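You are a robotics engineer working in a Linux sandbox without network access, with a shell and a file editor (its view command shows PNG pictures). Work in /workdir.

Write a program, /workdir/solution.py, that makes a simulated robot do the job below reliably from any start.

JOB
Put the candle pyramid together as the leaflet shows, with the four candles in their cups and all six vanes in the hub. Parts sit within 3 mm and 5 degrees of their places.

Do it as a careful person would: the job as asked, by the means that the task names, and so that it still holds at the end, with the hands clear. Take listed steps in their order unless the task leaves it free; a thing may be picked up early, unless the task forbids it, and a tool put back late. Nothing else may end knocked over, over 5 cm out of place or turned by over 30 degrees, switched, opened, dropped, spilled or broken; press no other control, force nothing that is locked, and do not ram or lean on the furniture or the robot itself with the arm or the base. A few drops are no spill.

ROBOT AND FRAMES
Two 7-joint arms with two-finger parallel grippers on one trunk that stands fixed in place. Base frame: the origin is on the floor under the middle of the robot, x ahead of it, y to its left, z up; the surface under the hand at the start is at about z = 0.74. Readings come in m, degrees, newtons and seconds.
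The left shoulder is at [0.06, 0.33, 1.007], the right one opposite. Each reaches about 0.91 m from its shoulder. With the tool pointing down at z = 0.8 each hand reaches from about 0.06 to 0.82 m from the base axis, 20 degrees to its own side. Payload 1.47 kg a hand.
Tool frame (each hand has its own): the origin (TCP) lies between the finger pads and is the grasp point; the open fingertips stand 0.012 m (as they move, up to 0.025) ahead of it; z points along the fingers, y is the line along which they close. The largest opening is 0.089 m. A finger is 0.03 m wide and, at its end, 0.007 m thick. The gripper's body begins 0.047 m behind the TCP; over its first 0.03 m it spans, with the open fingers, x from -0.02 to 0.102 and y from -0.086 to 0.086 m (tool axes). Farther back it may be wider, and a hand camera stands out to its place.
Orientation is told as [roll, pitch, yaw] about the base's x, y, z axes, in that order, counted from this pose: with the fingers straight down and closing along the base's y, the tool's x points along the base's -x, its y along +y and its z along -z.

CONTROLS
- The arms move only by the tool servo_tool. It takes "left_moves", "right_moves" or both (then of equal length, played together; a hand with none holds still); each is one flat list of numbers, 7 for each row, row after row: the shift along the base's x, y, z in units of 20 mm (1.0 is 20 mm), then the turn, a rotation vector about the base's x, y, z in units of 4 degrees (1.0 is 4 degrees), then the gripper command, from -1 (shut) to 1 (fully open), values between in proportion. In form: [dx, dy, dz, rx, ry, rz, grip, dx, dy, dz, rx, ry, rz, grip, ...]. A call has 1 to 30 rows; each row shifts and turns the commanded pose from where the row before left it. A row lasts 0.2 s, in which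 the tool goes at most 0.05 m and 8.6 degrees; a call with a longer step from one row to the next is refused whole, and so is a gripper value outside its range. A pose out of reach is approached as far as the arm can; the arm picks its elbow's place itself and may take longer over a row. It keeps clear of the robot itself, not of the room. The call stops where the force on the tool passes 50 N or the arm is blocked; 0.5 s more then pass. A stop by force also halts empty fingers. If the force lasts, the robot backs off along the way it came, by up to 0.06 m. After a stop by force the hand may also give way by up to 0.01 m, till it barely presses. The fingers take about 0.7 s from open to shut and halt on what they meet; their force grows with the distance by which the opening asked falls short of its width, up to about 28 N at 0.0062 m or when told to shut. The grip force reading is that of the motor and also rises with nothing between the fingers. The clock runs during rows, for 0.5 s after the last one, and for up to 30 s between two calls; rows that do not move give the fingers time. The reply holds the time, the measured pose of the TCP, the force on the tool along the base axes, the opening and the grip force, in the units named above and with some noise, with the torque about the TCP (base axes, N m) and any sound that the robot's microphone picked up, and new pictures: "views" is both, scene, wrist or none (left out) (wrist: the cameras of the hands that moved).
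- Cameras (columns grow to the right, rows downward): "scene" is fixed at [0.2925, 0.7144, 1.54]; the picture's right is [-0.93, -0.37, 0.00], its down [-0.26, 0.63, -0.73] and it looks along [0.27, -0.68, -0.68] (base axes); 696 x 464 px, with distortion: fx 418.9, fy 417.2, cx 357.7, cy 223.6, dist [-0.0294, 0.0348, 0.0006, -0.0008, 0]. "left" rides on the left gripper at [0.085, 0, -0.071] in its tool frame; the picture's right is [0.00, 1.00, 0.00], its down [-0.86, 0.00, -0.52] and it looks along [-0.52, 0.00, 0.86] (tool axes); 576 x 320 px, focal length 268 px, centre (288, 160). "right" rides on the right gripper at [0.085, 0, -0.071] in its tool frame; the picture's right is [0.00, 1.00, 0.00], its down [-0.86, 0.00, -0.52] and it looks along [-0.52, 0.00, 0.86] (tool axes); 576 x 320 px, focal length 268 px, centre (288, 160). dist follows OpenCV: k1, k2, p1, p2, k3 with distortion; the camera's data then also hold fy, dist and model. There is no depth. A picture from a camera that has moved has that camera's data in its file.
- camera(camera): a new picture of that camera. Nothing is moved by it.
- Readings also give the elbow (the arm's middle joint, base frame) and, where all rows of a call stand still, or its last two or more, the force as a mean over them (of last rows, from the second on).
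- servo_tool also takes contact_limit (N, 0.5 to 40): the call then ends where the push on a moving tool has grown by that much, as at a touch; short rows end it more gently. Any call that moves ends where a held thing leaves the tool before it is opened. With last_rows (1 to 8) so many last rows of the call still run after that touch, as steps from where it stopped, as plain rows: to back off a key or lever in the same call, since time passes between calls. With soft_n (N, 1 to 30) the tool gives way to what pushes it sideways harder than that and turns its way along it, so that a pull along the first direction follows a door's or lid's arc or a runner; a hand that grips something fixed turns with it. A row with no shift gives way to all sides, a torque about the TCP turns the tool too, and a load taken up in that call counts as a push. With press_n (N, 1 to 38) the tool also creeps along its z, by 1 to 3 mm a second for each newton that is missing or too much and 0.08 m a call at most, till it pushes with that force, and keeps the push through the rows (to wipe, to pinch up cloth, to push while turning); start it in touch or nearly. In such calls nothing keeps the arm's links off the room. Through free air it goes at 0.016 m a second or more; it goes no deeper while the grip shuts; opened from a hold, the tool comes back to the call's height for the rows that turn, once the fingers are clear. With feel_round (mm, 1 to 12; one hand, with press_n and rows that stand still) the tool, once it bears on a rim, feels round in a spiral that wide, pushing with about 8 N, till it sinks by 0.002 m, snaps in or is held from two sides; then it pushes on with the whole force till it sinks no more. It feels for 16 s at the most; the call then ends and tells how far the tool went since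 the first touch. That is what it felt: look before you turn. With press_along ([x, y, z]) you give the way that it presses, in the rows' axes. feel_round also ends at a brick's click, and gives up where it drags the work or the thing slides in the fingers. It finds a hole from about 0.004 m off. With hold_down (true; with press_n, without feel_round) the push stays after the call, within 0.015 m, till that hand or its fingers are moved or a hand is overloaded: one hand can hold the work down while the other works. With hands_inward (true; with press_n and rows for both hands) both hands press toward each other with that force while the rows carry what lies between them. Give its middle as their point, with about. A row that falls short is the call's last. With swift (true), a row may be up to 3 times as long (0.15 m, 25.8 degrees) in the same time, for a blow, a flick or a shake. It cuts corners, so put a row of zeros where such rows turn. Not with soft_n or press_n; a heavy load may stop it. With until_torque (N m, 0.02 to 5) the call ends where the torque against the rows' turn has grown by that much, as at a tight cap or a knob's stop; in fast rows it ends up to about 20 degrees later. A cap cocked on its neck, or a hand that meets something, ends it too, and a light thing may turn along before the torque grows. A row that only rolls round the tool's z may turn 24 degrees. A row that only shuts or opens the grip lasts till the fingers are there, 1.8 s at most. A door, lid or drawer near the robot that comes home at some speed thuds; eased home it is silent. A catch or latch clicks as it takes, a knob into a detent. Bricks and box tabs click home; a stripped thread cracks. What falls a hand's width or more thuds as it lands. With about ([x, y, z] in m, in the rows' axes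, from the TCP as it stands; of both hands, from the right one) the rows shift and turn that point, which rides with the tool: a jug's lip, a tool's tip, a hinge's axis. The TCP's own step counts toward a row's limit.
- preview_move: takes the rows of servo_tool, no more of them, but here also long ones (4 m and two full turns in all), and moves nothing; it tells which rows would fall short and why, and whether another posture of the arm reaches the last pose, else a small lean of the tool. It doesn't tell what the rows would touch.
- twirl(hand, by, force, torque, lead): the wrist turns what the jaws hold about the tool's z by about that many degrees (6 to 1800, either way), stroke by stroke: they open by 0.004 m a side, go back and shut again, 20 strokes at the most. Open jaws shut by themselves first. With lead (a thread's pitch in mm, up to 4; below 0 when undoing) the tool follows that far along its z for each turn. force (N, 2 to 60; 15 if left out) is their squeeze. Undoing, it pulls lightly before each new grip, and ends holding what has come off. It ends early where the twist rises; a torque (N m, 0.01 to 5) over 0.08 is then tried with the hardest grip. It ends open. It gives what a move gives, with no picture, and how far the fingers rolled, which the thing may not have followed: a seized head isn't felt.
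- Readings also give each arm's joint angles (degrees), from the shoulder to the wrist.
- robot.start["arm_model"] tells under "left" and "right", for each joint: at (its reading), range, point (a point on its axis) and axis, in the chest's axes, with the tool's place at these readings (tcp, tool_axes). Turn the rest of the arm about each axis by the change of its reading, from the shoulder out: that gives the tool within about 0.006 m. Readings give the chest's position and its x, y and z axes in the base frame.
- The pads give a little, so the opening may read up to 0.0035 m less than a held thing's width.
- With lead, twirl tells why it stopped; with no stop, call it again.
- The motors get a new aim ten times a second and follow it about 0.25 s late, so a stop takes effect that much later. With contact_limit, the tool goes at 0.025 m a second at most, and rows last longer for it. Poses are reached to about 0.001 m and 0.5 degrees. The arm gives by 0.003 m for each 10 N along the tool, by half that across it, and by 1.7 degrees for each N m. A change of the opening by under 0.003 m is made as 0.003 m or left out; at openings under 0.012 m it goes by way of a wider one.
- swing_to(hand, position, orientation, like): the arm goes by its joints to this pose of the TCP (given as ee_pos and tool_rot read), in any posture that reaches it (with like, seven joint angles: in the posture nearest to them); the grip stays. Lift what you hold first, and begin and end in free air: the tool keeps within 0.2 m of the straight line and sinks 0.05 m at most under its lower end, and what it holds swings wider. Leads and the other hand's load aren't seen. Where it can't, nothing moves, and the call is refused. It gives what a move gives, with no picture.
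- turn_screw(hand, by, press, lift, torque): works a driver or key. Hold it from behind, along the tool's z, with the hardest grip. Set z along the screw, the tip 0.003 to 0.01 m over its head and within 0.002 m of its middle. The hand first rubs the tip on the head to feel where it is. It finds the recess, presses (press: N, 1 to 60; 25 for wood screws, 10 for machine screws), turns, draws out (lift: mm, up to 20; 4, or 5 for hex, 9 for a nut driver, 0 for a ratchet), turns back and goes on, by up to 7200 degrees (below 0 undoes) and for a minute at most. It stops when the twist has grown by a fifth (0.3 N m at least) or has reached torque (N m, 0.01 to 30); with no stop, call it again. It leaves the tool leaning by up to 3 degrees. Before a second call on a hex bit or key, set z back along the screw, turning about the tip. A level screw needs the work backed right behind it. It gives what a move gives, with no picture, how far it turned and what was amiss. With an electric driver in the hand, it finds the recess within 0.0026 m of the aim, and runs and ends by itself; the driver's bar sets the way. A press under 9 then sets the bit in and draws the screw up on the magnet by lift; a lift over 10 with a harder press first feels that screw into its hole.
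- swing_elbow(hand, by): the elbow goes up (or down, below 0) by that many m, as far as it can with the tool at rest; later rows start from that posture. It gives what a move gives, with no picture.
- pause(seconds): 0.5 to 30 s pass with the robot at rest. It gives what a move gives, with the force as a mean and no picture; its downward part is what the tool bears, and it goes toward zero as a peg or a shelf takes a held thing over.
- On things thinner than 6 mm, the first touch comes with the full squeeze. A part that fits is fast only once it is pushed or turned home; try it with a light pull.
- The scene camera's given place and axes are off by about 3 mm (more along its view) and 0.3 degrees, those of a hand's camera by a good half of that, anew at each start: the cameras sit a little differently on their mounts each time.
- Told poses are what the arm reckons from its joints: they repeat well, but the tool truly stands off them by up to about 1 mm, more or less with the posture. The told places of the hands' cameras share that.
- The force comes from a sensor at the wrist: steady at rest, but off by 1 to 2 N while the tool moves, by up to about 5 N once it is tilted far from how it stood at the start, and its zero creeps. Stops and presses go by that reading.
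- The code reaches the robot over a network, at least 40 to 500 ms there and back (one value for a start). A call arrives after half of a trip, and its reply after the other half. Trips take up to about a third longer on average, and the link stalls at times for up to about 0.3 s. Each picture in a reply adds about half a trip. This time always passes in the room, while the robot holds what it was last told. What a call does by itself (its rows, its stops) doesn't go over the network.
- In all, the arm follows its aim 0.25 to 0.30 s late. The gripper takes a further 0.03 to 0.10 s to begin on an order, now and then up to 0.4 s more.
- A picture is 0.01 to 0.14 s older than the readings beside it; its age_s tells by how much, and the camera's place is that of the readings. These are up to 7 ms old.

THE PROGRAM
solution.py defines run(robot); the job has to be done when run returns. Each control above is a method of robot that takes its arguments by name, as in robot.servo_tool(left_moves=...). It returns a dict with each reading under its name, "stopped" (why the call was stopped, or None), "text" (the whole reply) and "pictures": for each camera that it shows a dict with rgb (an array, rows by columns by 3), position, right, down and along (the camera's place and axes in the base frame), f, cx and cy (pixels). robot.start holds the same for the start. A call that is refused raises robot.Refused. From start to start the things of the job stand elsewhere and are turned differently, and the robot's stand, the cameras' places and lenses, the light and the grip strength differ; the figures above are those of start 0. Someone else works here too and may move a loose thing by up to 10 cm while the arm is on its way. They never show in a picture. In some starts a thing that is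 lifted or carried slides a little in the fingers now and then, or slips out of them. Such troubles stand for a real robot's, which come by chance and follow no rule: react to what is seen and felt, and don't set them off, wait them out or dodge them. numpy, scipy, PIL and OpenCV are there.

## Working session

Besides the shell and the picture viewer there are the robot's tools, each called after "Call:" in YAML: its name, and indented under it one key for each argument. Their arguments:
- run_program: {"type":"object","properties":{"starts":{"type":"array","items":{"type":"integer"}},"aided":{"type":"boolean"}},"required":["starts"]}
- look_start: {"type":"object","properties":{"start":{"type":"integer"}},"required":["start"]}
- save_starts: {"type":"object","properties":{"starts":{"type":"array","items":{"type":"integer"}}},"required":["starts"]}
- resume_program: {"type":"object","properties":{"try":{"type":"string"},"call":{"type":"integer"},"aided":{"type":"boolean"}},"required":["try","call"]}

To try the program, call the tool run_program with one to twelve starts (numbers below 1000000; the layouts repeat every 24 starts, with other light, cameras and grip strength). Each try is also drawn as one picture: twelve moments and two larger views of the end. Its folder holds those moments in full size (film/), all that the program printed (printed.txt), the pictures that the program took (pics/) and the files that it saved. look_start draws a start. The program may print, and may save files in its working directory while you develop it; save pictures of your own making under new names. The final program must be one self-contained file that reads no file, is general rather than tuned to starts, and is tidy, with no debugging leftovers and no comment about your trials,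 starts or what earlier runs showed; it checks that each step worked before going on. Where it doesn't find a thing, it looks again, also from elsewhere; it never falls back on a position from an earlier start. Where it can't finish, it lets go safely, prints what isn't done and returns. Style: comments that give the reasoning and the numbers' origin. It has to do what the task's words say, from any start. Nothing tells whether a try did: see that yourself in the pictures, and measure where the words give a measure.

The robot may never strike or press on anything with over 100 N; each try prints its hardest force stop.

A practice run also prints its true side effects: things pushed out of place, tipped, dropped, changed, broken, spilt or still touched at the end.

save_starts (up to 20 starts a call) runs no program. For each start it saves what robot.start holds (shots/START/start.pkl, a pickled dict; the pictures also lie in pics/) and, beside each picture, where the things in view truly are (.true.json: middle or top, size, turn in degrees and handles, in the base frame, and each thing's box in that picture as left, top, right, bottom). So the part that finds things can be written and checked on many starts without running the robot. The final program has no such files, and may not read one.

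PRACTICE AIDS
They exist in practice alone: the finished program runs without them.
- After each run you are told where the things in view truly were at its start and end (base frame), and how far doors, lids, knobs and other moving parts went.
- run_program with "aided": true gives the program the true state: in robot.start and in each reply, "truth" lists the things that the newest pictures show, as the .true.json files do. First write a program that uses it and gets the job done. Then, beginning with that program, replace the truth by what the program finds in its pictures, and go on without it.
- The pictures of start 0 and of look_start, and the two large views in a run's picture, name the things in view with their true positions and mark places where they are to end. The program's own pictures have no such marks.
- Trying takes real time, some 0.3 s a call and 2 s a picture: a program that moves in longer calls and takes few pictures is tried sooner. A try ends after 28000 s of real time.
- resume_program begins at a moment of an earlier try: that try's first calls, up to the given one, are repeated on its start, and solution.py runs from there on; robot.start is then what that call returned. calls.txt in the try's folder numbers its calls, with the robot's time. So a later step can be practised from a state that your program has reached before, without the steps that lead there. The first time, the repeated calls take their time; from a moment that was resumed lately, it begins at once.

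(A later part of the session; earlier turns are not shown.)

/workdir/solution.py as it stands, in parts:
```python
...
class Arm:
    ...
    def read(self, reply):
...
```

```bash
cd /workdir && cat src/e_motion.py
```

```text
# ---------------------------------------------------------------------------
# The arms: what they can reach, what they would touch, and moving them.
# ---------------------------------------------------------------------------

# Link measures, read from robot.start["arm_model"].
UPPER_ARM, FOREARM, FOREARM_BEND = 0.2977, 0.3512, np.radians(12.75)
WRIST_OFFSET, WRIST_TO_TCP = 0.076, 0.2468
# Near its end stop (175) the last joint makes the arm throw its elbow about.
ROLL_LIMIT = 155
MOST_ROWS = 30  # in one call
TOOL_DOWN = turn("x", 180)  # fingers down, camera towards +x
READING_ZERO = np.diag([-1.0, 1.0, -1.0])  # the tool's axes where its angles read zero


class Trouble(Exception):
    """A step didn't work out; the caller tries it another way or gives up."""


@dataclass
class Posture:
    strain: np.ndarray  # 0 for an easy posture, over 1 where it can't be reached
    roll: np.ndarray  # angle of the last joint
    elbow: np.ndarray
    wrist: np.ndarray


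class Arm:
    def __init__(self, name, start):
        self.name = name
        self.side = 1 if name == "left" else -1
        chest = frame(start["chest position"], np.array(start["chest axes"]).T)
        self.shoulder = carry(chest, start["arm_model"][name]["point"][0])
        self.mount = np.eye(4)  # from the camera's told pose to its true one
        self.grip_command = 1.0
        self.held = None  # the part in the fingers ...
        self.hold = None  # ... its pose in the tool's frame ...
        self.grip = None  # ... and the grip that it was taken with
        self.read(start)
        # It waits beside the mat, where the other arm never needs to go.
        self.rest = frame(self.shoulder + (0.25, 0.2 * self.side, 0.09)) @ turn("z", 40 * self.side) @ TOOL_DOWN

    def read(self, reply):
        angles = reply[f"{self.name}_tool_rot"]
        self.tool = frame(reply[f"{self.name}_ee_pos"],
                          Rotation.from_euler("xyz", angles, degrees=True).as_matrix() @ READING_ZERO)
        self.opening = reply[f"{self.name}_gripper_width"]
        self.force = np.array(reply[f"{self.name}_wrist_force"])
        self.joints = reply[f"{self.name}_joint angles"]
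        self.elbow = np.array(reply[f"{self.name}_elbow"])
        if self.held:
            self.held.pose = self.tool @ self.hold

    @property
    def grip_now(self):
        """The grip as it has turned out."""
        return replace(self.grip, tool=inverse(self.hold))

    @property
    def outline(self):
        """What of the hand may stand in the other camera's way."""
        return [(finger_shadow(round(self.opening, 3)), self.tool), (HAND_BODY, self.tool)]

    def posture(self, tools):
        """The elbow-up posture for each of an array of tool poses."""
        def across(v, axis):
            return unit(v - np.sum(v * axis, axis=-1, keepdims=True) * axis)

        tool_x, tool_z = tools[:, :3, 0], tools[:, :3, 2]
        flange = tools[:, :3, 3] - WRIST_TO_TCP * tool_z
        offset = across(flange - self.shoulder, tool_z)
        # The wrist's sideways offset lies in the plane of forearm and tool, so iterate.
        for _ in range(12):
            wrist = flange - WRIST_OFFSET * offset
            span = np.linalg.norm(wrist - self.shoulder, axis=1, keepdims=True)
            line = (wrist - self.shoulder) / span
            along = np.clip((UPPER_ARM ** 2 - FOREARM ** 2 + span ** 2) / (2 * span), -UPPER_ARM, UPPER_ARM)
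            above = across(UP, line)
            elbow = self.shoulder + along * line + np.sqrt(UPPER_ARM ** 2 - along ** 2) * above
            link = unit(wrist - elbow)
            axis = np.cos(FOREARM_BEND) * link + np.sin(FOREARM_BEND) * np.cross(np.cross(above, line), link)
            previous, offset = offset, unit(offset + across(axis, tool_z))
        roll = np.degrees(np.arctan2(np.sum(np.cross(offset, tool_x) * tool_z, axis=1),
                                     np.sum(offset * tool_x, axis=1)))
        bend = angle_between(axis, tool_z)
        out, from_other = (np.hypot(*(wrist - self.shoulder * (1, side, 1))[:, :2].T) for side in (1, -1))
        strain = np.max([(span[:, 0] - 0.56) / (UPPER_ARM + FOREARM - 0.006 - 0.56),  # stretched out
                         (0.22 - out) / 0.08,  # folded over the shoulder
                         (0.33 - from_other) / 0.08,  # up against the other arm's shoulder
                         (np.abs(roll) - 110) / (ROLL_LIMIT - 110),
                         (35 - bend) / 20, (bend - 120) / 30,  # the wrist straight or doubled up
                         (offset[:, 2] * -1 - 0.5) / 0.3,  # the wrist flipped over
                         angle_between(previous, offset) / 1.0,
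                         np.zeros(len(tools))], axis=0)
        return Posture(strain, roll, elbow, wrist)

    def spheres(self, tools, opening):
        """Centres of the spheres that fill hand and arm for each pose, their radii and room."""
        hand, posture = hand_spheres(round(opening, 3)), self.posture(tools)
        centres = np.einsum("nij,kj->nki", tools[:, :3, :3], hand[:, :3]) + tools[:, None, :3, 3]
        flange = tools[:, :3, 3] - WRIST_TO_TCP * tools[:, :3, 2]
        links = [flange] + [posture.wrist + share * (posture.elbow - posture.wrist) for share in np.linspace(0, 1, 6)]
        links += [(posture.elbow + self.shoulder) / 2]
        radii = [0.048, 0.07] + [0.06] * 6
        return (np.concatenate([centres, np.stack(links, axis=1)], axis=1),
                np.r_[hand[:, 3], radii], np.r_[hand[:, 4], [0.015] * len(links)])


@functools.lru_cache(maxsize=None)
def part_spheres(kind):
    """Small spheres over a part's surface, for checking where it is carried."""
    shape = SHAPES[kind]
    points = np.vstack([shape.corners, shape.surface[0]])
    return points[np.unique(np.round(points / 0.014), axis=0, return_index=True)[1]]


def glide(start, end, extra_turns=0, step=0.012, degrees=3.0):
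    """Poses on the straight way from start to end. The turn is split into one about the
    vertical and a tip, so that what is upright at both ends stays upright."""
    x, y, z, w = Rotation.from_matrix(end[:3, :3] @ start[:3, :3].T).as_quat(canonical=True)
    about_vertical = np.degrees(2 * np.arctan2(z, w))
    tip = as_step(turn("z", -about_vertical) @ frame(axes=end[:3, :3] @ start[:3, :3].T))[3:]
    about_vertical += 360 * extra_turns
    count = int(max(gap(start, end) / step, np.hypot(about_vertical, np.degrees(np.linalg.norm(tip))) / degrees)) + 1
    shares = np.arange(1, count + 1)[:, None] / count
    poses = np.tile(np.eye(4), (count, 1, 1))
    poses[:, :3, 3] = start[:3, 3] + shares * (end[:3, 3] - start[:3, 3])
    turns = Rotation.from_rotvec(shares * UP * about_vertical, degrees=True) * Rotation.from_rotvec(shares * tip)
    poses[:, :3, :3] = turns.as_matrix() @ start[:3, :3]
    return poses


def paced(poses, speed):
    """One pose for each row of a move along these poses, at up to `speed` (m a row), easing in and out."""
    poses = np.array(poses)
    turns = Rotation.from_matrix(poses[:, :3, :3])
    moves = np.c_[np.diff(poses[:, :3, 3], axis=0) / speed,
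                  (turns[1:] * turns[:-1].inv()).as_rotvec(degrees=True) / 7]  # a row may turn 8.6 degrees
    steps = np.linalg.norm(moves.reshape(-1, 2, 3), axis=2).max(axis=1)
    # The arm cuts corners, so a right angle is given one more row on either side.
    corners = np.r_[0, angle_between(moves[1:], moves[:-1]) / 90 * (np.minimum(steps[1:], steps[:-1]) > 0.01), 0]
    progress = np.r_[0, np.cumsum(steps + corners[1:] + corners[:-1] + 1e-6)]
    count = int(np.ceil(progress[-1])) + 2
    pace = np.minimum(np.minimum(np.arange(count) + 1, count - np.arange(count) - 0.5) / 2.2, 1)
    marks = np.minimum(np.cumsum(pace) / pace.sum(), 1) * progress[-1]
    return [frame([np.interp(mark, progress, poses[:, k, 3]) for k in range(3)], axes)
            for mark, axes in zip(marks, Slerp(progress, turns)(marks).as_matrix())] + [poses[-1]]


class Router:
    """Ways through free air for one arm, from where it is to a goal. A way is a list of poses."""

    def __init__(self, rig, arm, goal, opening):
        self.arm, self.ends = arm, np.array([arm.tool, goal])
        self.room = functools.partial(rig.room, arm, opening=opening, loaded=bool(arm.held))
        self.random = np.random.default_rng(len(rig.failures))
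        # Near its ends a way may be as tight or as stretched as they are themselves.
        self.strain_allowed = max(1.0, arm.posture(self.ends).strain.max() + 0.03)
        self.end_room = np.minimum(self.room(self.ends), 0.012) - 0.002

    def free_count(self, poses):
        """How many of these poses the arm can go through, one after the other."""
        along = self.arm.posture(poses)
        easy = (along.strain < self.strain_allowed) & (np.abs(np.diff(along.roll, prepend=along.roll[0])) < 40)
        poses = poses[:np.cumprod(easy).sum()]
        from_ends = cdist(poses[:, :3, 3], self.ends[:, :3, 3])
        wanted = np.minimum((self.end_room + 0.15 * np.maximum(from_ends - 0.02, 0)).min(axis=1), 0.02)
        return np.cumprod(self.room(poses) >= wanted).sum() if len(poses) else 0

    def direct(self, a, b):
        """The straight way after a up to b if it is free, turning whichever way round the wrist can."""
        for way in (np.concatenate([[a], glide(a, b, extra_turns)]) for extra_turns in (0, 1, -1)):
            if self.arm.posture(way).strain.max() < self.strain_allowed and self.free_count(way) == len(way):
                return list(way[1:])
        return None

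    def random_aim(self):
        """A pose somewhere between the ends and the resting place, tilted as one of the ends is."""
        places = np.vstack([self.ends[:, :3, 3], self.arm.rest[:3, 3]])
        aim = turn("z", self.random.normal(0, self.random.choice((5, 30, 120)))) @ self.random.choice(self.ends)
        aim[:3, 3] = self.random.uniform(places.min(axis=0) - (0.05, 0.15, 0), places.max(axis=0) + (0.1, 0.15, 0.2))
        return aim

    def shortened(self, way):
        """The way with its detours cut off."""
        for skip in np.unique(np.linspace(1, len(way) - 1, 12).astype(int))[::-1] if len(way) > 2 else []:
            cut = self.direct(way[0], way[skip]) if skip > 1 else way[1:2]
            if cut:
                return way[:1] + cut[:-1] + self.shortened(way[skip:])
        return way

    def search(self, a, b):
        """Grow free ways from both poses towards random aims, until a straight one joins two of them."""
        def nearest(ways, pose):
            differences = (np.array([way[-1] for way in ways]) - pose) * (0.08, 0.08, 0.08, 1)
            return ways[np.argmin(np.sum(differences ** 2, axis=(1, 2)))]

        trees = [[a]], [[b]]
        for side in (0, 1) * 200:
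            aim = self.random_aim()
            way = nearest(trees[side], aim)
            onward = glide(way[-1], aim)[:20]
            count = self.free_count(np.concatenate([way[-1:], onward])) - 2
            trees[side].extend(way + list(onward[:steps]) for steps in range(count, 0, -3))
            if count > 0:
                way = way + list(onward[:count])
                back = nearest(trees[1 - side], way[-1])[::-1]
                joint = self.direct(way[-1], back[0])
                if joint:
                    way = self.shortened(self.shortened(way + joint + back[1:])[::-1])
                    return way if side else way[::-1]
        return None

    def ways(self):
        """The shortest way, then some that lead past an easy pose in front of the shoulder."""
        def between(a, b):
            return self.direct(a, b) or self.search(a, b)

        way = between(*self.ends)
        if way:
            yield way
        for x, y, z in ((0.38, 0, 0.15), (0.36, -0.15, 0.22), (0.32, 0.15, 0.2)):
            via = frame(self.arm.shoulder + (x, y * self.arm.side, z)) @ TOOL_DOWN
            first = self.free_count(via[None]) and between(self.ends[0], via)
            second = first and between(via, self.ends[1])
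            if second:
                yield first + second


class Rig:
    """The robot, and the things it knows of."""

    def __init__(self, robot):
        self.robot = robot
        self.arms = [Arm(name, robot.start) for name in ("right", "left")]
        self.parts = []
        self.mat = None  # its near right and far left corners
        self.room_made = False
        self.failures = []  # the arm and tool pose of each try at a part or a seat that came to nothing

    def other(self, arm):
        return self.arms[1 - self.arms.index(arm)]

    def all_of(self, *kinds):
        return [part for part in self.parts if part.kind in kinds]

    def one(self, kind):
        return self.all_of(kind)[0]

    def blockers(self, *apart_from):
        return [(part.shape, part.pose) for part in self.parts if part not in apart_from]

    def times_failed(self, arm, tools):
        """For each of an array of tool poses, how often one much like it has come to nothing."""
        return sum((np.linalg.norm(tools[..., :3, 3] - pose[:3, 3], axis=-1) < 0.015)
                   & (np.sum(tools[..., :3, :3] * pose[:3, :3], axis=-2).min(axis=-1) > np.cos(np.radians(20)))
                   for failed, pose in self.failures if failed is arm)

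    # --- What a pose would cost -------------------------------------------

    def room(self, arm, tools, opening, ignore=(), loaded=False, other_tool=None):
        """The least spare room (m) of hand and arm at each pose; below zero is too close.

        With `loaded`, the part in the hand counts too. The other arm is taken
        where it stands, or at `other_tool` (a pose and an opening).
        """
        if len(tools) > 100:  # in batches, to keep the tables of distances small
            return np.concatenate([self.room(arm, half, opening, ignore, loaded, other_tool)
                                   for half in np.array_split(tools, 2)])
        centres, radii, keep = arm.spheres(tools, opening)
        # Only the fingers go lower than the wooden holders, which are under 30 mm high.
        floor = TABLE + np.where(radii > 0.011, 0.028, 0.0)
        if loaded:
            points = carry(arm.hold, part_spheres(arm.held.kind))
            carried = np.einsum("nij,kj->nki", tools[:, :3, :3], points) + tools[:, None, :3, 3]
            centres = np.concatenate([centres, carried], axis=1)
            radii, keep = np.r_[radii, np.full(len(points), 0.004)], np.r_[keep, np.full(len(points), 0.002)]
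            floor = np.r_[floor, np.full(len(points), TABLE)]
            ignore = (*ignore, arm.held)
        need = radii + keep
        spare = np.minimum((centres[..., 2] - floor - need).min(axis=1), 0.03)
        flat, within = centres.reshape(-1, 3), np.tile(need + 0.03, len(tools))
        for part in self.parts:
            if part not in ignore:
                distance = part.shape.distance(carry(inverse(part.pose), flat), within)
                spare = np.minimum(spare, (distance.reshape(len(tools), -1) - need).min(axis=1))
        other = self.other(arm)
        other_pose, other_opening = other_tool or (other.tool, other.opening)
        theirs, their_radii, their_keep = other.spheres(other_pose[None], other_opening)
        apart = cdist(flat, theirs[0]) - (their_radii + their_keep)
        return np.minimum(spare, (apart.min(axis=1).reshape(len(tools), -1) - need).min(axis=1))

    def cost(self, arm, tools, opening, **surroundings):
        """A price for each pose: infinite where it is out of reach or too close to something.
        No grip turns out quite as planned, so the limits are a little wider once a part is held."""
        most_strain, least_room = (1.04, -1.5 * MM) if arm.held else (1.0, 0.0)
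        strain = arm.posture(tools).strain
        price = np.full(len(tools), np.inf)
        fit = strain < most_strain
        if fit.any():
            spare = self.room(arm, tools[fit], opening, **surroundings)
            price[fit] = np.where(spare > least_room, 2 * strain[fit] ** 2 + 2 * np.exp(-spare / 0.005), np.inf)
        return price

    # --- Commands -----------------------------------------------------------

    def note(self, reply):
        """Take in a reply's readings. A part that has slipped out has to be found again."""
        for arm in self.arms:
            arm.read(reply)
        for arm in self.arms:
            # The thinnest thing held, a vane's blade, keeps the fingers 2 mm apart.
            if arm.held and arm.opening < MM:
                part, arm.held = arm.held, None
                self.parts.remove(part)
                raise Trouble(f"the {part.kind} has slipped out of the {arm.name} hand")
        return reply

    def rows(self, arm, poses):
        """The moves that lead through these poses, as an argument for the robot."""
        rows = []
        for previous, pose in zip([arm.tool, *poses], poses):
            turned = Rotation.from_matrix(pose[:3, :3] @ previous[:3, :3].T).as_rotvec(degrees=True)
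            rows += [*(pose[:3, 3] - previous[:3, 3]) / 0.02, *turned / 4, arm.grip_command]
        return {f"{arm.name}_moves": np.round(rows, 5).tolist()}

    def send(self, arm, poses, slack=0.006, **options):
        """Run through these poses, one row each. Returns why the robot stopped, if it did."""
        for first in range(0, len(poses), MOST_ROWS):
            batch = poses[first:first + MOST_ROWS]
            reply = self.robot.servo_tool(**self.rows(arm, batch), **options)
            sent(self, arm, batch, reply)  #D
            if self.note(reply)["stopped"] or gap(arm.tool, batch[-1]) > slack:
                return reply["stopped"] or "it fell short"
        return None

    def move(self, arm, poses, slack=0.006):
        stopped = self.send(arm, poses, slack)
        if stopped:
            raise Trouble(f"the {arm.name} arm didn't get where it was sent ({stopped})")

    def straight(self, arm, goal, speed=0.012, slack=0.006):
        self.move(arm, paced([arm.tool, *glide(arm.tool, goal)], speed), slack)

    def feel(self, arm, offsets, limit=4.0):
        """Creep through these offsets from where the tool is, one row each, and tell whether a touch
        stopped it. The stop comes a row late and each millimetre adds 3 N, so rows are kept short."""
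        return bool(self.send(arm, [frame(offset) @ arm.tool for offset in offsets], contact_limit=limit))

    def in_reach(self, arm, way):
        """Ask the robot, which knows its joints' ends and its own body."""
        poses = way[::-((len(way) - 1) // MOST_ROWS + 1)][::-1]
        text = self.robot.preview_move(**self.rows(arm, poses))["text"]
        if "fall short" in text: dbg("      preview:", len(way), text[:300])  #D
        return "fall short" not in text

    def lift_elbow(self, arm):
        """The elbow tends to sag sideways on a long move, where it wasn't planned for."""
        if arm.elbow[2] < arm.posture(arm.tool[None]).elbow[0, 2] - 0.015:
            reply = self.robot.swing_elbow(hand=arm.name, by=0.2)
            sent(self, arm, [arm.tool], reply)  #D
            self.note(reply)

    def try_travel(self, arm, goal, opening=None, then=None):
        """Go to the goal if there is a free way, and the arm can go on from there to the
        pose `then`. An empty hand takes up this opening on the way.

        An arm that can't follow its rows strays from the free way, so the very rows of each call are
        previewed. A long way takes several calls; where the rest of it fails, another is looked for.
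        """
        onward, ahead = [] if then is None else list(glide(goal, then, step=0.03)), []
        for _ in range(8):
            ways = itertools.chain([ahead] * bool(ahead), Router(self, arm, goal, opening or arm.opening).ways())
            choices = (paced([arm.tool, *way], 0.028 if arm.held else 0.04) for way in ways)
            rows = next((rows for rows in choices if self.in_reach(arm, rows + onward)
                         and (len(rows + onward) <= MOST_ROWS or self.in_reach(arm, rows[:MOST_ROWS]))), None)
            if rows is None:
                break
            if opening:
                arm.grip_command = 2 * opening / FULL_OPENING - 1
            self.move(arm, rows[:MOST_ROWS])
            self.lift_elbow(arm)
            ahead = rows[MOST_ROWS:]
            if not ahead:
                return True
        dbg("      no route", arm.name, goal[:3, 3].round(3))  #D
        self.failures += [(arm, pose) for pose in onward[-1:]]
        return False

    def park(self, arm):
        """Take the arm to its resting place; the other goes first if it stands in the way."""
        def gets_there(arm):
            return gap(arm.tool, arm.rest) < 0.02 or self.try_travel(arm, arm.rest)

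        if not (gets_there(arm) or gets_there(self.other(arm)) and gets_there(arm)):
            raise Trouble(f"no free way back for the {arm.name} arm")

    def set_opening(self, arm, opening):
        arm.grip_command = float(np.clip(2 * opening / FULL_OPENING - 1, -1, 1))
        self.send(arm, [arm.tool] * 3)

    def load_on(self, arm):
        """The downward force on the tool, as a mean."""
        self.note(self.robot.pause(seconds=0.8))
        return -arm.force[2]

    def unwind(self):
        """The arms may start with the last joint near its stop: swing each to an easy posture."""
        for arm in self.arms:
            # A swing may sink by 0.05 m, and the leaflet reaches to 0.27 m over the mat.
            self.straight(arm, shift(z=max(0, TABLE + 0.38 - arm.tool[2, 3])) @ arm.tool, 0.03)
        for arm in sorted(self.arms, key=lambda arm: -arm.side * arm.tool[1, 3]):
            goal = shift(z=0.04) @ arm.rest
            angles = Rotation.from_matrix(goal[:3, :3] @ READING_ZERO).as_euler("xyz", degrees=True)
            self.note(self.robot.swing_to(hand=arm.name, position=goal[:3, 3].tolist(), orientation=angles.tolist(),
                                          like=[-40, -35, 0, 125, 0, 90, 0]))

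    def snap(self, arm):
        reply = self.robot.camera(camera=arm.name)
        view = View(reply["pictures"][arm.name], arm, self.other(arm))
        seen(view, reply)  #D
        return view
```

```bash
cd /workdir && python3 build.py --final && grep -n "dbg\|#D\|checkpoint\|truth\|open(" solution.py; wc -l solution.py; python3 -c "import ast,sys; ast.parse(open('solution.py').read())" && cp solution.py tmp/final_032.py; python3 -m pyflakes solution.py 2>&1 | head; free -m; nproc
```

```text
2367 solution.py
python3.13: No module named pyflakes
               total        used        free      shared  buff/cache   available
Mem:            3984         332        3696          13         158        3651
Swap:              0           0           0
2
```

Call:
run_program:
  starts: [2013,2014,2015,2016,2017,2018,2019,2020,2021,2022]

```text
start 2013: the program ran to its end; ended at 1326 s after 715 calls; force stops 0; side effects: none; picture: runs/032_start2013/film.png
truly, at the start (base frame, m): pyramid base middle [0.617, -0.155, 0.764], turned -92.0 degrees; turntable middle [0.514, -0.593, 0.848], turned -146.0 degrees; wooden fir tree middle [0.398, -0.229, 0.777], turned -48.0 degrees; pillar middle [0.803, -0.472, 0.825], turned -111.0 degrees; pillar middle [0.785, -0.519, 0.825], turned -111.0 degrees; bridge bar middle [0.507, 0.001, 0.747], turned 7.0 degrees; candle middle [0.505, -0.423, 0.781], turned -96.0 degrees; candle middle [0.551, -0.428, 0.781], turned -96.0 degrees; candle middle [0.5, -0.469, 0.781], turned -96.0 degrees; candle middle [0.546, -0.474, 0.781], turned -96.0 degrees; vane hub middle [0.589, 0.221, 0.765], turned 3.0 degrees; vane middle [0.568, 0.35, 0.753], turned 11.0 degrees; vane middle [0.723, 0.223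, 0.763], turned 0.0 degrees; vane middle [0.723, 0.171, 0.763], turned 0.0 degrees; vane middle [0.396, 0.176, 0.753], turned 113.0 degrees; vane middle [0.723, 0.067, 0.763], turned 0.0 degrees
truly, at the end (base frame, m): pyramid base middle [0.617, -0.155, 0.764], turned -92.0 degrees; turntable middle [0.618, -0.155, 0.872], turned 133.0 degrees; wooden fir tree middle [0.617, -0.155, 0.855], turned 79.0 degrees; pillar middle [0.62, -0.077, 0.844], turned -91.0 degrees; pillar middle [0.615, -0.233, 0.844], turned -78.0 degrees; bridge bar middle [0.617, -0.155, 0.914], turned -92.0 degrees; candle middle [0.554, -0.102, 0.799], turned 160.0 degrees; candle middle [0.681, -0.208, 0.799], turned -40.0 degrees; candle middle [0.55, -0.203, 0.799], turned 50.0 degrees; candle middle [0.685, -0.106, 0.799], turned -12.0 degrees; vane hub middle [0.618, -0.156, 0.966], turned -93.0 degrees; vane middle [0.689, -0.12, 0.965], turned 27.0 degrees; vane middle [0.614, -0.235, 0.965], turned -93.0 degrees; vane middle [0.552, -0.112, 0.966], turned 147.0 degrees; vane middle [0.685, -0.199, 0.965], turned -33.0 degrees; vane middle [0.548, -0.191, 0.966], turned -153.0 degrees
Setback: the vane has rolled over where it was laid down.
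The candle pyramid is put together.

start 2014: the program ran to its end; ended at 1598 s after 826 calls; force stops 0; side effects: none; picture: runs/032_start2014/film.png
truly, at the start (base frame, m): pyramid base middle [0.572, -0.11, 0.764], turned -99.0 degrees; turntable middle [0.846, -0.265, 0.848], turned -71.0 degrees; wooden fir tree middle [0.321, -0.208, 0.777], turned -60.0 degrees; pillar middle [0.75, -0.454, 0.825], turned -99.0 degrees; pillar middle [0.743, -0.503, 0.825], turned -99.0 degrees; bridge bar middle [0.561, 0.261, 0.747], turned 73.0 degrees; candle middle [0.587, -0.405, 0.781], turned -108.0 degrees; candle middle [0.63, -0.419, 0.781], turned -108.0 degrees; candle middle [0.572, -0.449, 0.781], turned -108.0 degrees; candle middle [0.616, -0.463, 0.781], turned -108.0 degrees; vane hub middle [0.566, 0.094, 0.765], turned -94.0 degrees; vane middle [0.713, 0.32, 0.763], turned 2.0 degrees; vane middle [0.399, 0.195, 0.753], turned 174.0 degrees; vane middle [0.716, 0.216, 0.763], turned 2.0 degrees; vane middle [0.693, 0.433, 0.753], turned 84.0 degrees; vane middle [0.719, 0.112, 0.763], turned 2.0 degrees
truly, at the end (base frame, m): pyramid base middle [0.573, -0.11, 0.764], turned -99.0 degrees; turntable middle [0.572, -0.111, 0.872], turned -37.0 degrees; wooden fir tree middle [0.572, -0.111, 0.855], turned -30.0 degrees; pillar middle [0.561, -0.187, 0.844], turned 33.0 degrees; pillar middle [0.584, -0.033, 0.844], turned -69.0 degrees; bridge bar middle [0.572, -0.11, 0.914], turned 81.0 degrees; candle middle [0.501, -0.151, 0.799], turned 44.0 degrees; candle middle [0.645, -0.07, 0.799], turned -91.0 degrees; candle middle [0.629, -0.17, 0.799], turned -61.0 degrees; candle middle [0.516, -0.05, 0.799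], turned 82.0 degrees; vane hub middle [0.571, -0.111, 0.966], turned -143.0 degrees; vane middle [0.498, -0.08, 0.965], turned 157.0 degrees; vane middle [0.508, -0.158, 0.965], turned -143.0 degrees; vane middle [0.581, -0.189, 0.966], turned -83.0 degrees; vane middle [0.561, -0.032, 0.965], turned 97.0 degrees; vane middle [0.644, -0.142, 0.966], turned -23.0 degrees
Setback: the vane has rolled over where it was laid down.
Setback: the vane has slipped out of the left hand.
The candle pyramid is put together.

start 2015: the program ran to its end; ended at 1331 s after 617 calls; force stops 0; side effects: none; picture: runs/032_start2015/film.png
truly, at the start (base frame, m): pyramid base middle [0.458, -0.047, 0.764], turned -50.0 degrees; turntable middle [0.784, -0.104, 0.854], turned -79.0 degrees; wooden fir tree middle [0.798, -0.233, 0.777], turned -16.0 degrees; pillar middle [0.721, -0.353, 0.825], turned -96.0 degrees; pillar middle [0.716, -0.403, 0.825], turned -96.0 degrees; bridge bar middle [0.394, 0.249, 0.747], turned 61.0 degrees; candle middle [0.491, -0.272, 0.781], turned -58.0 degrees; candle middle [0.53, -0.247, 0.781], turned -58.0 degrees; candle middle [0.516, -0.311, 0.781], turned -58.0 degrees; candle middle [0.555, -0.286, 0.781], turned -58.0 degrees; vane hub middle [0.566, 0.204, 0.765], turned -92.0 degrees; vane middle [0.498, 0.475, 0.753], turned 154.0 degrees; vane middle [0.723, 0.373, 0.763], turned 0.0 degrees; vane middle [0.723, 0.321, 0.763], turned 0.0 degrees; vane middle [0.554, 0.368, 0.753], turned 143.0 degrees; vane middle [0.723, 0.217, 0.763], turned 0.0 degrees
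truly, at the end (base frame, m): pyramid base middle [0.458, -0.047, 0.764], turned -50.0 degrees; turntable middle [0.458, -0.047, 0.872], turned -71.0 degrees; wooden fir tree middle [0.458, -0.047, 0.855], turned 153.0 degrees; pillar middle [0.408, 0.012, 0.844], turned -80.0 degrees; pillar middle [0.509, -0.107, 0.844], turned 41.0 degrees; bridge bar middle [0.458, -0.047, 0.914], turned 130.0 degrees; candle middle [0.442, -0.128, 0.799], turned 85.0 degrees; candle middle [0.475, 0.034, 0.799], turned -14.0 degrees; candle middle [0.376, -0.051, 0.799], turned -12.0 degrees; candle middle [0.541, -0.043, 0.799], turned -39.0 degrees; vane hub middle [0.458, -0.046, 0.966], turned 160.0 degrees; vane middle [0.384, -0.019, 0.965], turned 160.0 degrees; vane middle [0.519, 0.004, 0.966], turned 40.0 degrees; vane middle [0.471, -0.124, 0.966], turned -80.0 degrees; vane middle [0.445, 0.032, 0.965], turned 100.0 degrees; vane middle [0.397, -0.097, 0.965], turned -140.0 degrees
The candle pyramid is put together.

start 2016: the program ran to its end; ended at 1304 s after 655 calls; force stops 0; side effects: none; picture: runs/032_start2016/film.png
truly, at the start (base frame, m): pyramid base middle [0.532, -0.1, 0.764], turned -97.0 degrees; turntable middle [0.677, -0.291, 0.854], turned -89.0 degrees; wooden fir tree middle [0.518, -0.291, 0.777], turned 148.0 degrees; pillar middle [0.725, -0.403, 0.825], turned -65.0 degrees; pillar middle [0.746, -0.448, 0.825], turned -65.0 degrees; bridge bar middle [0.418, 0.136, 0.747], turned 54.0 degrees; candle middle [0.517, -0.399, 0.781], turned -89.0 degrees; candle middle [0.563, -0.398, 0.781], turned -89.0 degrees; candle middle [0.518, -0.445, 0.781], turned -89.0 degrees; candle middle [0.564,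 -0.444, 0.781], turned -89.0 degrees; vane hub middle [0.567, 0.102, 0.765], turned -98.0 degrees; vane middle [0.676, 0.446, 0.753], turned -10.0 degrees; vane middle [0.561, 0.2, 0.753], turned -171.0 degrees; vane middle [0.723, 0.221, 0.763], turned 0.0 degrees; vane middle [0.723, 0.169, 0.763], turned 0.0 degrees; vane middle [0.488, 0.361, 0.753], turned -148.0 degrees
truly, at the end (base frame, m): pyramid base middle [0.532, -0.1, 0.764], turned -97.0 degrees; turntable middle [0.533, -0.101, 0.872], turned -67.0 degrees; wooden fir tree middle [0.533, -0.101, 0.855], turned 165.0 degrees; pillar middle [0.543, -0.022, 0.844], turned -52.0 degrees; pillar middle [0.523, -0.177, 0.844], turned -37.0 degrees; bridge bar middle [0.533, -0.1, 0.914], turned 83.0 degrees; candle middle [0.461, -0.142, 0.799], turned 57.0 degrees; candle middle [0.604, -0.057, 0.799], turned -149.0 degrees; candle middle [0.591, -0.159, 0.799], turned 127.0 degrees; candle middle [0.474, -0.041, 0.799], turned 84.0 degrees; vane hub middle [0.534, -0.101, 0.966], turned 8.0 degrees; vane middle [0.455, -0.112, 0.966], turned -172.0 degrees; vane middle [0.612, -0.09, 0.965], turned 8.0 degrees; vane middle [0.582, -0.164, 0.965], turned -52.0 degrees; vane middle [0.504, -0.175, 0.966], turned -112.0 degrees; vane middle [0.563, -0.028, 0.965], turned 68.0 degrees
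The candle pyramid is put together.

start 2017: the program ran to its end; ended at 1258 s after 725 calls; force stops 0; side effects: none; picture: runs/032_start2017/film.png
truly, at the start (base frame, m): pyramid base middle [0.547, -0.118, 0.764], turned -88.0 degrees; turntable middle [0.82, -0.184, 0.848], turned 140.0 degrees; pillar middle [0.731, -0.456, 0.825], turned -87.0 degrees; pillar middle [0.733, -0.506, 0.825], turned -87.0 degrees; bridge bar middle [0.354, 0.234, 0.747], turned -50.0 degrees; candle middle [0.497, -0.4, 0.781], turned -97.0 degrees; candle middle [0.542, -0.405, 0.781], turned -97.0 degrees; candle middle [0.491, -0.446, 0.781], turned -97.0 degrees; candle middle [0.537, -0.451, 0.781], turned -97.0 degrees; vane hub middle [0.587, 0.126, 0.765], turned -96.0 degrees; vane middle [0.723, 0.325, 0.763], turned 0.0 degrees; vane middle [0.518, 0.234, 0.753], turned -6.0 degrees; vane middle [0.723, 0.221, 0.763], turned 0.0 degrees; vane middle [0.415, 0.059, 0.754], turned -158.0 degrees; vane middle [0.723, 0.117, 0.763], turned 0.0 degrees; vane middle [0.723, 0.065, 0.763], turned 0.0 degrees
truly, at the end (base frame, m): pyramid base middle [0.547, -0.118, 0.764], turned -88.0 degrees; turntable middle [0.548, -0.118, 0.872], turned 72.0 degrees; wooden fir tree middle [0.548, -0.117, 0.855], turned 24.0 degrees; pillar middle [0.55, -0.196, 0.844], turned 48.0 degrees; pillar middle [0.544, -0.04, 0.844], turned -134.0 degrees; bridge bar middle [0.547, -0.118, 0.914], turned -88.0 degrees; candle middle [0.483, -0.172, 0.799], turned 139.0 degrees; candle middle [0.48, -0.069, 0.799], turned 54.0 degrees; candle middle [0.61, -0.064, 0.799], turned -23.0 degrees; candle middle [0.615, -0.167, 0.799], turned -92.0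 degrees; vane hub middle [0.548, -0.118, 0.966], turned 2.0 degrees; vane middle [0.585, -0.048, 0.965], turned 62.0 degrees; vane middle [0.512, -0.188, 0.966], turned -118.0 degrees; vane middle [0.469, -0.121, 0.966], turned -178.0 degrees; vane middle [0.506, -0.051, 0.966], turned 122.0 degrees; vane middle [0.627, -0.115, 0.965], turned 2.0 degrees
Setback: the vane has rolled over where it was laid down.
The candle pyramid is put together.

start 2018: the program ran to its end; ended at 1315 s after 836 calls; force stops 0; side effects: none; picture: runs/032_start2018/film.png
truly, at the start (base frame, m): pyramid base middle [0.579, -0.061, 0.764], turned -83.0 degrees; turntable middle [0.829, -0.186, 0.848], turned 117.0 degrees; wooden fir tree middle [0.814, -0.367, 0.777], turned -143.0 degrees; pillar middle [0.678, -0.394, 0.825], turned -77.0 degrees; pillar middle [0.69, -0.443, 0.825], turned -77.0 degrees; bridge bar middle [0.423, 0.233, 0.747], turned -1.0 degrees; candle middle [0.438, -0.3, 0.781], turned -123.0 degrees; candle middle [0.477, -0.325, 0.781], turned -123.0 degrees; candle middle [0.413, -0.338, 0.781], turned -123.0 degrees; candle middle [0.451, -0.363, 0.781], turned -123.0 degrees; vane hub middle [0.496, 0.142, 0.765], turned -93.0 degrees; vane middle [0.838, 0.486, 0.753], turned 2.0 degrees; vane middle [0.709, 0.346, 0.763], turned 0.0 degrees; vane middle [0.709, 0.294, 0.763], turned 0.0 degrees; vane middle [0.709, 0.242, 0.763], turned 0.0 degrees; vane middle [0.394, 0.323, 0.753], turned 130.0 degrees
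truly, at the end (base frame, m): pyramid base middle [0.579, -0.061, 0.764], turned -83.0 degrees; turntable middle [0.58, -0.06, 0.872], turned 146.0 degrees; wooden fir tree middle [0.581, -0.06, 0.855], turned 1.0 degrees; pillar middle [0.59, -0.138, 0.844], turned 82.0 degrees; pillar middle [0.57, 0.017, 0.844], turned -38.0 degrees; bridge bar middle [0.579, -0.061, 0.914], turned 97.0 degrees; candle middle [0.521, -0.119, 0.799], turned 48.0 degrees; candle middle [0.651, -0.103, 0.799], turned 148.0 degrees; candle middle [0.508, -0.018, 0.799], turned 86.0 degrees; candle middle [0.638, -0.002, 0.799], turned -178.0 degrees; vane hub middle [0.58, -0.06, 0.966], turned -83.0 degrees; vane middle [0.507, -0.03, 0.965], turned 157.0 degrees; vane middle [0.59, -0.139, 0.966], turned -83.0 degrees; vane middle [0.57, 0.018, 0.965], turned 97.0 degrees; vane middle [0.653, -0.091, 0.966], turned -23.0 degrees; vane middle [0.643, -0.012, 0.965], turned 37.0 degrees
Setback: the vane has rolled over where it was laid down.
Setback: the bar has slipped out of the right hand.
Setback: the vane has slipped out of the left hand.
The candle pyramid is put together.

start 2019: the program ran to its end; ended at 1089 s after 612 calls; force stops 0; side effects: none; picture: runs/032_start2019/film.png
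truly, at the start (base frame, m): pyramid base middle [0.448, -0.117, 0.764], turned 41.0 degrees; turntable middle [0.84, -0.173, 0.848], turned -115.0 degrees; wooden fir tree middle [0.482, -0.476, 0.777], turned 76.0 degrees; pillar middle [0.695, -0.382, 0.825], turned -111.0 degrees; pillar middle [0.677, -0.429, 0.825], turned -111.0 degrees; bridge bar middle [0.46, 0.18, 0.747], turned -75.0 degrees; candle middle [0.54, -0.34, 0.781], turned -100.0 degrees; candle middle [0.585, -0.347, 0.781], turned -100.0 degrees; candle middle [0.532, -0.385, 0.781], turned -100.0 degrees; candle middle [0.577, -0.393, 0.781], turned -100.0 degrees; vane hub middle [0.571, 0.207, 0.765], turned -74.0 degrees; vane middle [0.669, 0.409, 0.753], turned 22.0 degrees; vane middle [0.718, 0.317, 0.763], turned -2.0 degrees; vane middle [0.717, 0.265, 0.763], turned -2.0 degrees; vane middle [0.715, 0.213, 0.763], turned -2.0 degrees; vane middle [0.437, 0.344, 0.753], turned 180.0 degrees
truly, at the end (base frame, m): pyramid base middle [0.448, -0.117, 0.764], turned 41.0 degrees; turntable middle [0.448, -0.118, 0.872], turned -81.0 degrees; wooden fir tree middle [0.447, -0.118, 0.855], turned -10.0 degrees; pillar middle [0.506, -0.066, 0.844], turned 11.0 degrees; pillar middle [0.39, -0.169, 0.844], turned -94.0 degrees; bridge bar middle [0.448, -0.117, 0.914], turned -139.0 degrees; candle middle [0.367, -0.102, 0.799], turned -57.0 degrees; candle middle [0.453, -0.2, 0.799], turned 173.0 degrees; candle middle [0.53, -0.132, 0.799], turned 171.0 degrees; candle middle [0.443, -0.034, 0.799], turned 40.0 degrees; vane hub middle [0.448, -0.118, 0.966], turned 71.0 degrees; vane middle [0.396, -0.058, 0.965], turned 131.0 degrees; vane middle [0.371, -0.134, 0.965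], turned -169.0 degrees; vane middle [0.423, -0.193, 0.965], turned -109.0 degrees; vane middle [0.526, -0.103, 0.966], turned 11.0 degrees; vane middle [0.474, -0.043, 0.966], turned 71.0 degrees
The candle pyramid is put together.

start 2020: the program ran to its end; ended at 1005 s after 600 calls; force stops 0; side effects: none; picture: runs/032_start2020/film.png
truly, at the start (base frame, m): pyramid base middle [0.417, -0.061, 0.764], turned 11.0 degrees; turntable middle [0.803, -0.25, 0.838], turned -5.0 degrees; wooden fir tree middle [0.537, -0.401, 0.777], turned 175.0 degrees; pillar middle [0.693, -0.402, 0.825], turned -117.0 degrees; pillar middle [0.671, -0.446, 0.825], turned -117.0 degrees; bridge bar middle [0.412, 0.208, 0.747], turned -84.0 degrees; candle middle [0.4, -0.351, 0.781], turned -52.0 degrees; candle middle [0.436, -0.323, 0.781], turned -52.0 degrees; candle middle [0.428, -0.387, 0.781], turned -52.0 degrees; candle middle [0.465, -0.359, 0.781], turned -52.0 degrees; vane hub middle [0.508, 0.163, 0.765], turned -110.0 degrees; vane middle [0.723, 0.375, 0.763], turned 0.0 degrees; vane middle [0.688, 0.473, 0.753], turned -23.0 degrees; vane middle [0.504, 0.302, 0.753], turned 52.0 degrees; vane middle [0.723, 0.219, 0.763], turned 0.0 degrees; vane middle [0.723, 0.167, 0.763], turned 0.0 degrees
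truly, at the end (base frame, m): pyramid base middle [0.417, -0.061, 0.764], turned 11.0 degrees; turntable middle [0.418, -0.061, 0.872], turned 62.0 degrees; wooden fir tree middle [0.418, -0.062, 0.855], turned -148.0 degrees; pillar middle [0.494, -0.045, 0.844], turned 132.0 degrees; pillar middle [0.341, -0.076, 0.844], turned 161.0 degrees; bridge bar middle [0.418, -0.061, 0.914], turned -169.0 degrees; candle middle [0.48, -0.114, 0.799], turned -34.0 degrees; candle middle [0.454, 0.013, 0.799], turned -82.0 degrees; candle middle [0.38, -0.135, 0.799], turned 164.0 degrees; candle middle [0.354, -0.007, 0.799], turned 54.0 degrees; vane hub middle [0.418, -0.062, 0.966], turned -4.0 degrees; vane middle [0.373, -0.127, 0.965], turned -124.0 degrees; vane middle [0.339, -0.056, 0.966], turned 176.0 degrees; vane middle [0.384, 0.01, 0.966], turned 116.0 degrees; vane middle [0.497, -0.068, 0.965], turned -4.0 degrees; vane middle [0.462, 0.004, 0.966], turned 56.0 degrees
The candle pyramid is put together.

start 2021: the program ran to its end; ended at 1270 s after 944 calls; force stops 0; side effects: none; picture: runs/032_start2021/film.png
truly, at the start (base frame, m): pyramid base middle [0.665, 0.038, 0.764], turned -87.0 degrees; turntable middle [0.548, -0.376, 0.848], turned 176.0 degrees; wooden fir tree middle [0.443, 0.048, 0.777], turned -111.0 degrees; pillar middle [0.814, -0.282, 0.825], turned -93.0 degrees; pillar middle [0.811, -0.332, 0.825], turned -93.0 degrees; bridge bar middle [0.535, 0.3, 0.747], turned -87.0 degrees; candle middle [0.543, -0.225, 0.781], turned -69.0 degrees; candle middle [0.586, -0.208, 0.781], turned -69.0 degrees; candle middle [0.56, -0.267, 0.781], turned -69.0 degrees; candle middle [0.603, -0.251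, 0.781], turned -69.0 degrees; vane hub middle [0.62, 0.243, 0.765], turned -90.0 degrees; vane middle [0.725, 0.583, 0.753], turned -168.0 degrees; vane middle [0.527, 0.456, 0.753], turned 152.0 degrees; vane middle [0.762, 0.383, 0.763], turned 4.0 degrees; vane middle [0.765, 0.331, 0.763], turned 4.0 degrees; vane middle [0.769, 0.279, 0.763], turned 4.0 degrees
truly, at the end (base frame, m): pyramid base middle [0.663, 0.034, 0.764], turned -85.0 degrees; turntable middle [0.663, 0.034, 0.872], turned -142.0 degrees; wooden fir tree middle [0.663, 0.033, 0.855], turned -174.0 degrees; pillar middle [0.64, 0.108, 0.851], turned -6.0 degrees; pillar middle [0.669, -0.044, 0.845], turned -60.0 degrees; bridge bar middle [0.535, 0.3, 0.747], turned -87.0 degrees; candle middle [0.543, -0.225, 0.781], turned -69.0 degrees; candle middle [0.586, -0.208, 0.781], turned -69.0 degrees; candle middle [0.56, -0.267, 0.781], turned -69.0 degrees; candle middle [0.603, -0.251, 0.781], turned -69.0 degrees; vane hub middle [0.62, 0.243, 0.765], turned -90.0 degrees; vane middle [0.725, 0.583, 0.753], turned -168.0 degrees; vane middle [0.527, 0.456, 0.753], turned 152.0 degrees; vane middle [0.762, 0.383, 0.763], turned 4.0 degrees; vane middle [0.765, 0.331, 0.763], turned 4.0 degrees; vane middle [0.769, 0.279, 0.763], turned 4.0 degrees
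Setback: the pillar hasn't stayed in its seat.
Setback: can't find the pillar.
Setback: can't find the pillar.
Setback: can't find the pillar.
Setback: can't find the pillar.
Setback: can't find the pillar.
Setback: can't find the pillar.
Setback: can't find the pillar.
Setback: can't find the pillar.
Setback: can't find the pillar.
Not done; still to be put in: 1 x pillar, 1 x bar, 4 x candle, 1 x hub, 6 x vane.

start 2022: the program ran to its end; ended at 1301 s after 669 calls; force stops 0; side effects: none; picture: runs/032_start2022/film.png
truly, at the start (base frame, m): pyramid base middle [0.658, -0.006, 0.764], turned -83.0 degrees; turntable middle [0.742, -0.212, 0.854], turned -84.0 degrees; wooden fir tree middle [0.504, -0.198, 0.777], turned 73.0 degrees; pillar middle [0.797, -0.344, 0.825], turned -125.0 degrees; pillar middle [0.768, -0.385, 0.825], turned -125.0 degrees; bridge bar middle [0.42, 0.144, 0.747], turned 50.0 degrees; candle middle [0.472, -0.278, 0.781], turned -111.0 degrees; candle middle [0.514, -0.295, 0.781], turned -111.0 degrees; candle middle [0.455, -0.321, 0.781], turned -111.0 degrees; candle middle [0.498, -0.338, 0.781], turned -111.0 degrees; vane hub middle [0.612, 0.28, 0.765], turned -58.0 degrees; vane middle [0.541, 0.426, 0.754], turned -87.0 degrees; vane middle [0.773, 0.373, 0.763], turned 0.0 degrees; vane middle [0.756, 0.532, 0.753], turned 99.0 degrees; vane middle [0.773, 0.269, 0.763], turned 0.0 degrees; vane middle [0.773, 0.217, 0.763], turned 0.0 degrees
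truly, at the end (base frame, m): pyramid base middle [0.658, -0.006, 0.764], turned -83.0 degrees; turntable middle [0.659, -0.005, 0.872], turned 15.0 degrees; wooden fir tree middle [0.659, -0.005, 0.855], turned -156.0 degrees; pillar middle [0.648, 0.072, 0.844], turned -173.0 degrees; pillar middle [0.668, -0.083, 0.844], turned -98.0 degrees; bridge bar middle [0.659, -0.006, 0.914], turned 97.0 degrees; candle middle [0.6, -0.064, 0.799], turned -18.0 degrees; candle middle [0.587, 0.036, 0.799], turned 12.0 degrees; candle middle [0.717, 0.054, 0.799], turned -112.0 degrees; candle middle [0.73, -0.048, 0.799], turned -100.0 degrees; vane hub middle [0.66, -0.005, 0.966], turned 159.0 degrees; vane middle [0.598, -0.055, 0.966], turned -141.0 degrees; vane middle [0.672, -0.083, 0.966], turned -81.0 degrees; vane middle [0.647, 0.073, 0.965], turned 99.0 degrees; vane middle [0.586, 0.023, 0.966], turned 159.0 degrees; vane middle [0.734, -0.033, 0.965], turned -21.0 degrees
The candle pyramid is put together.
```

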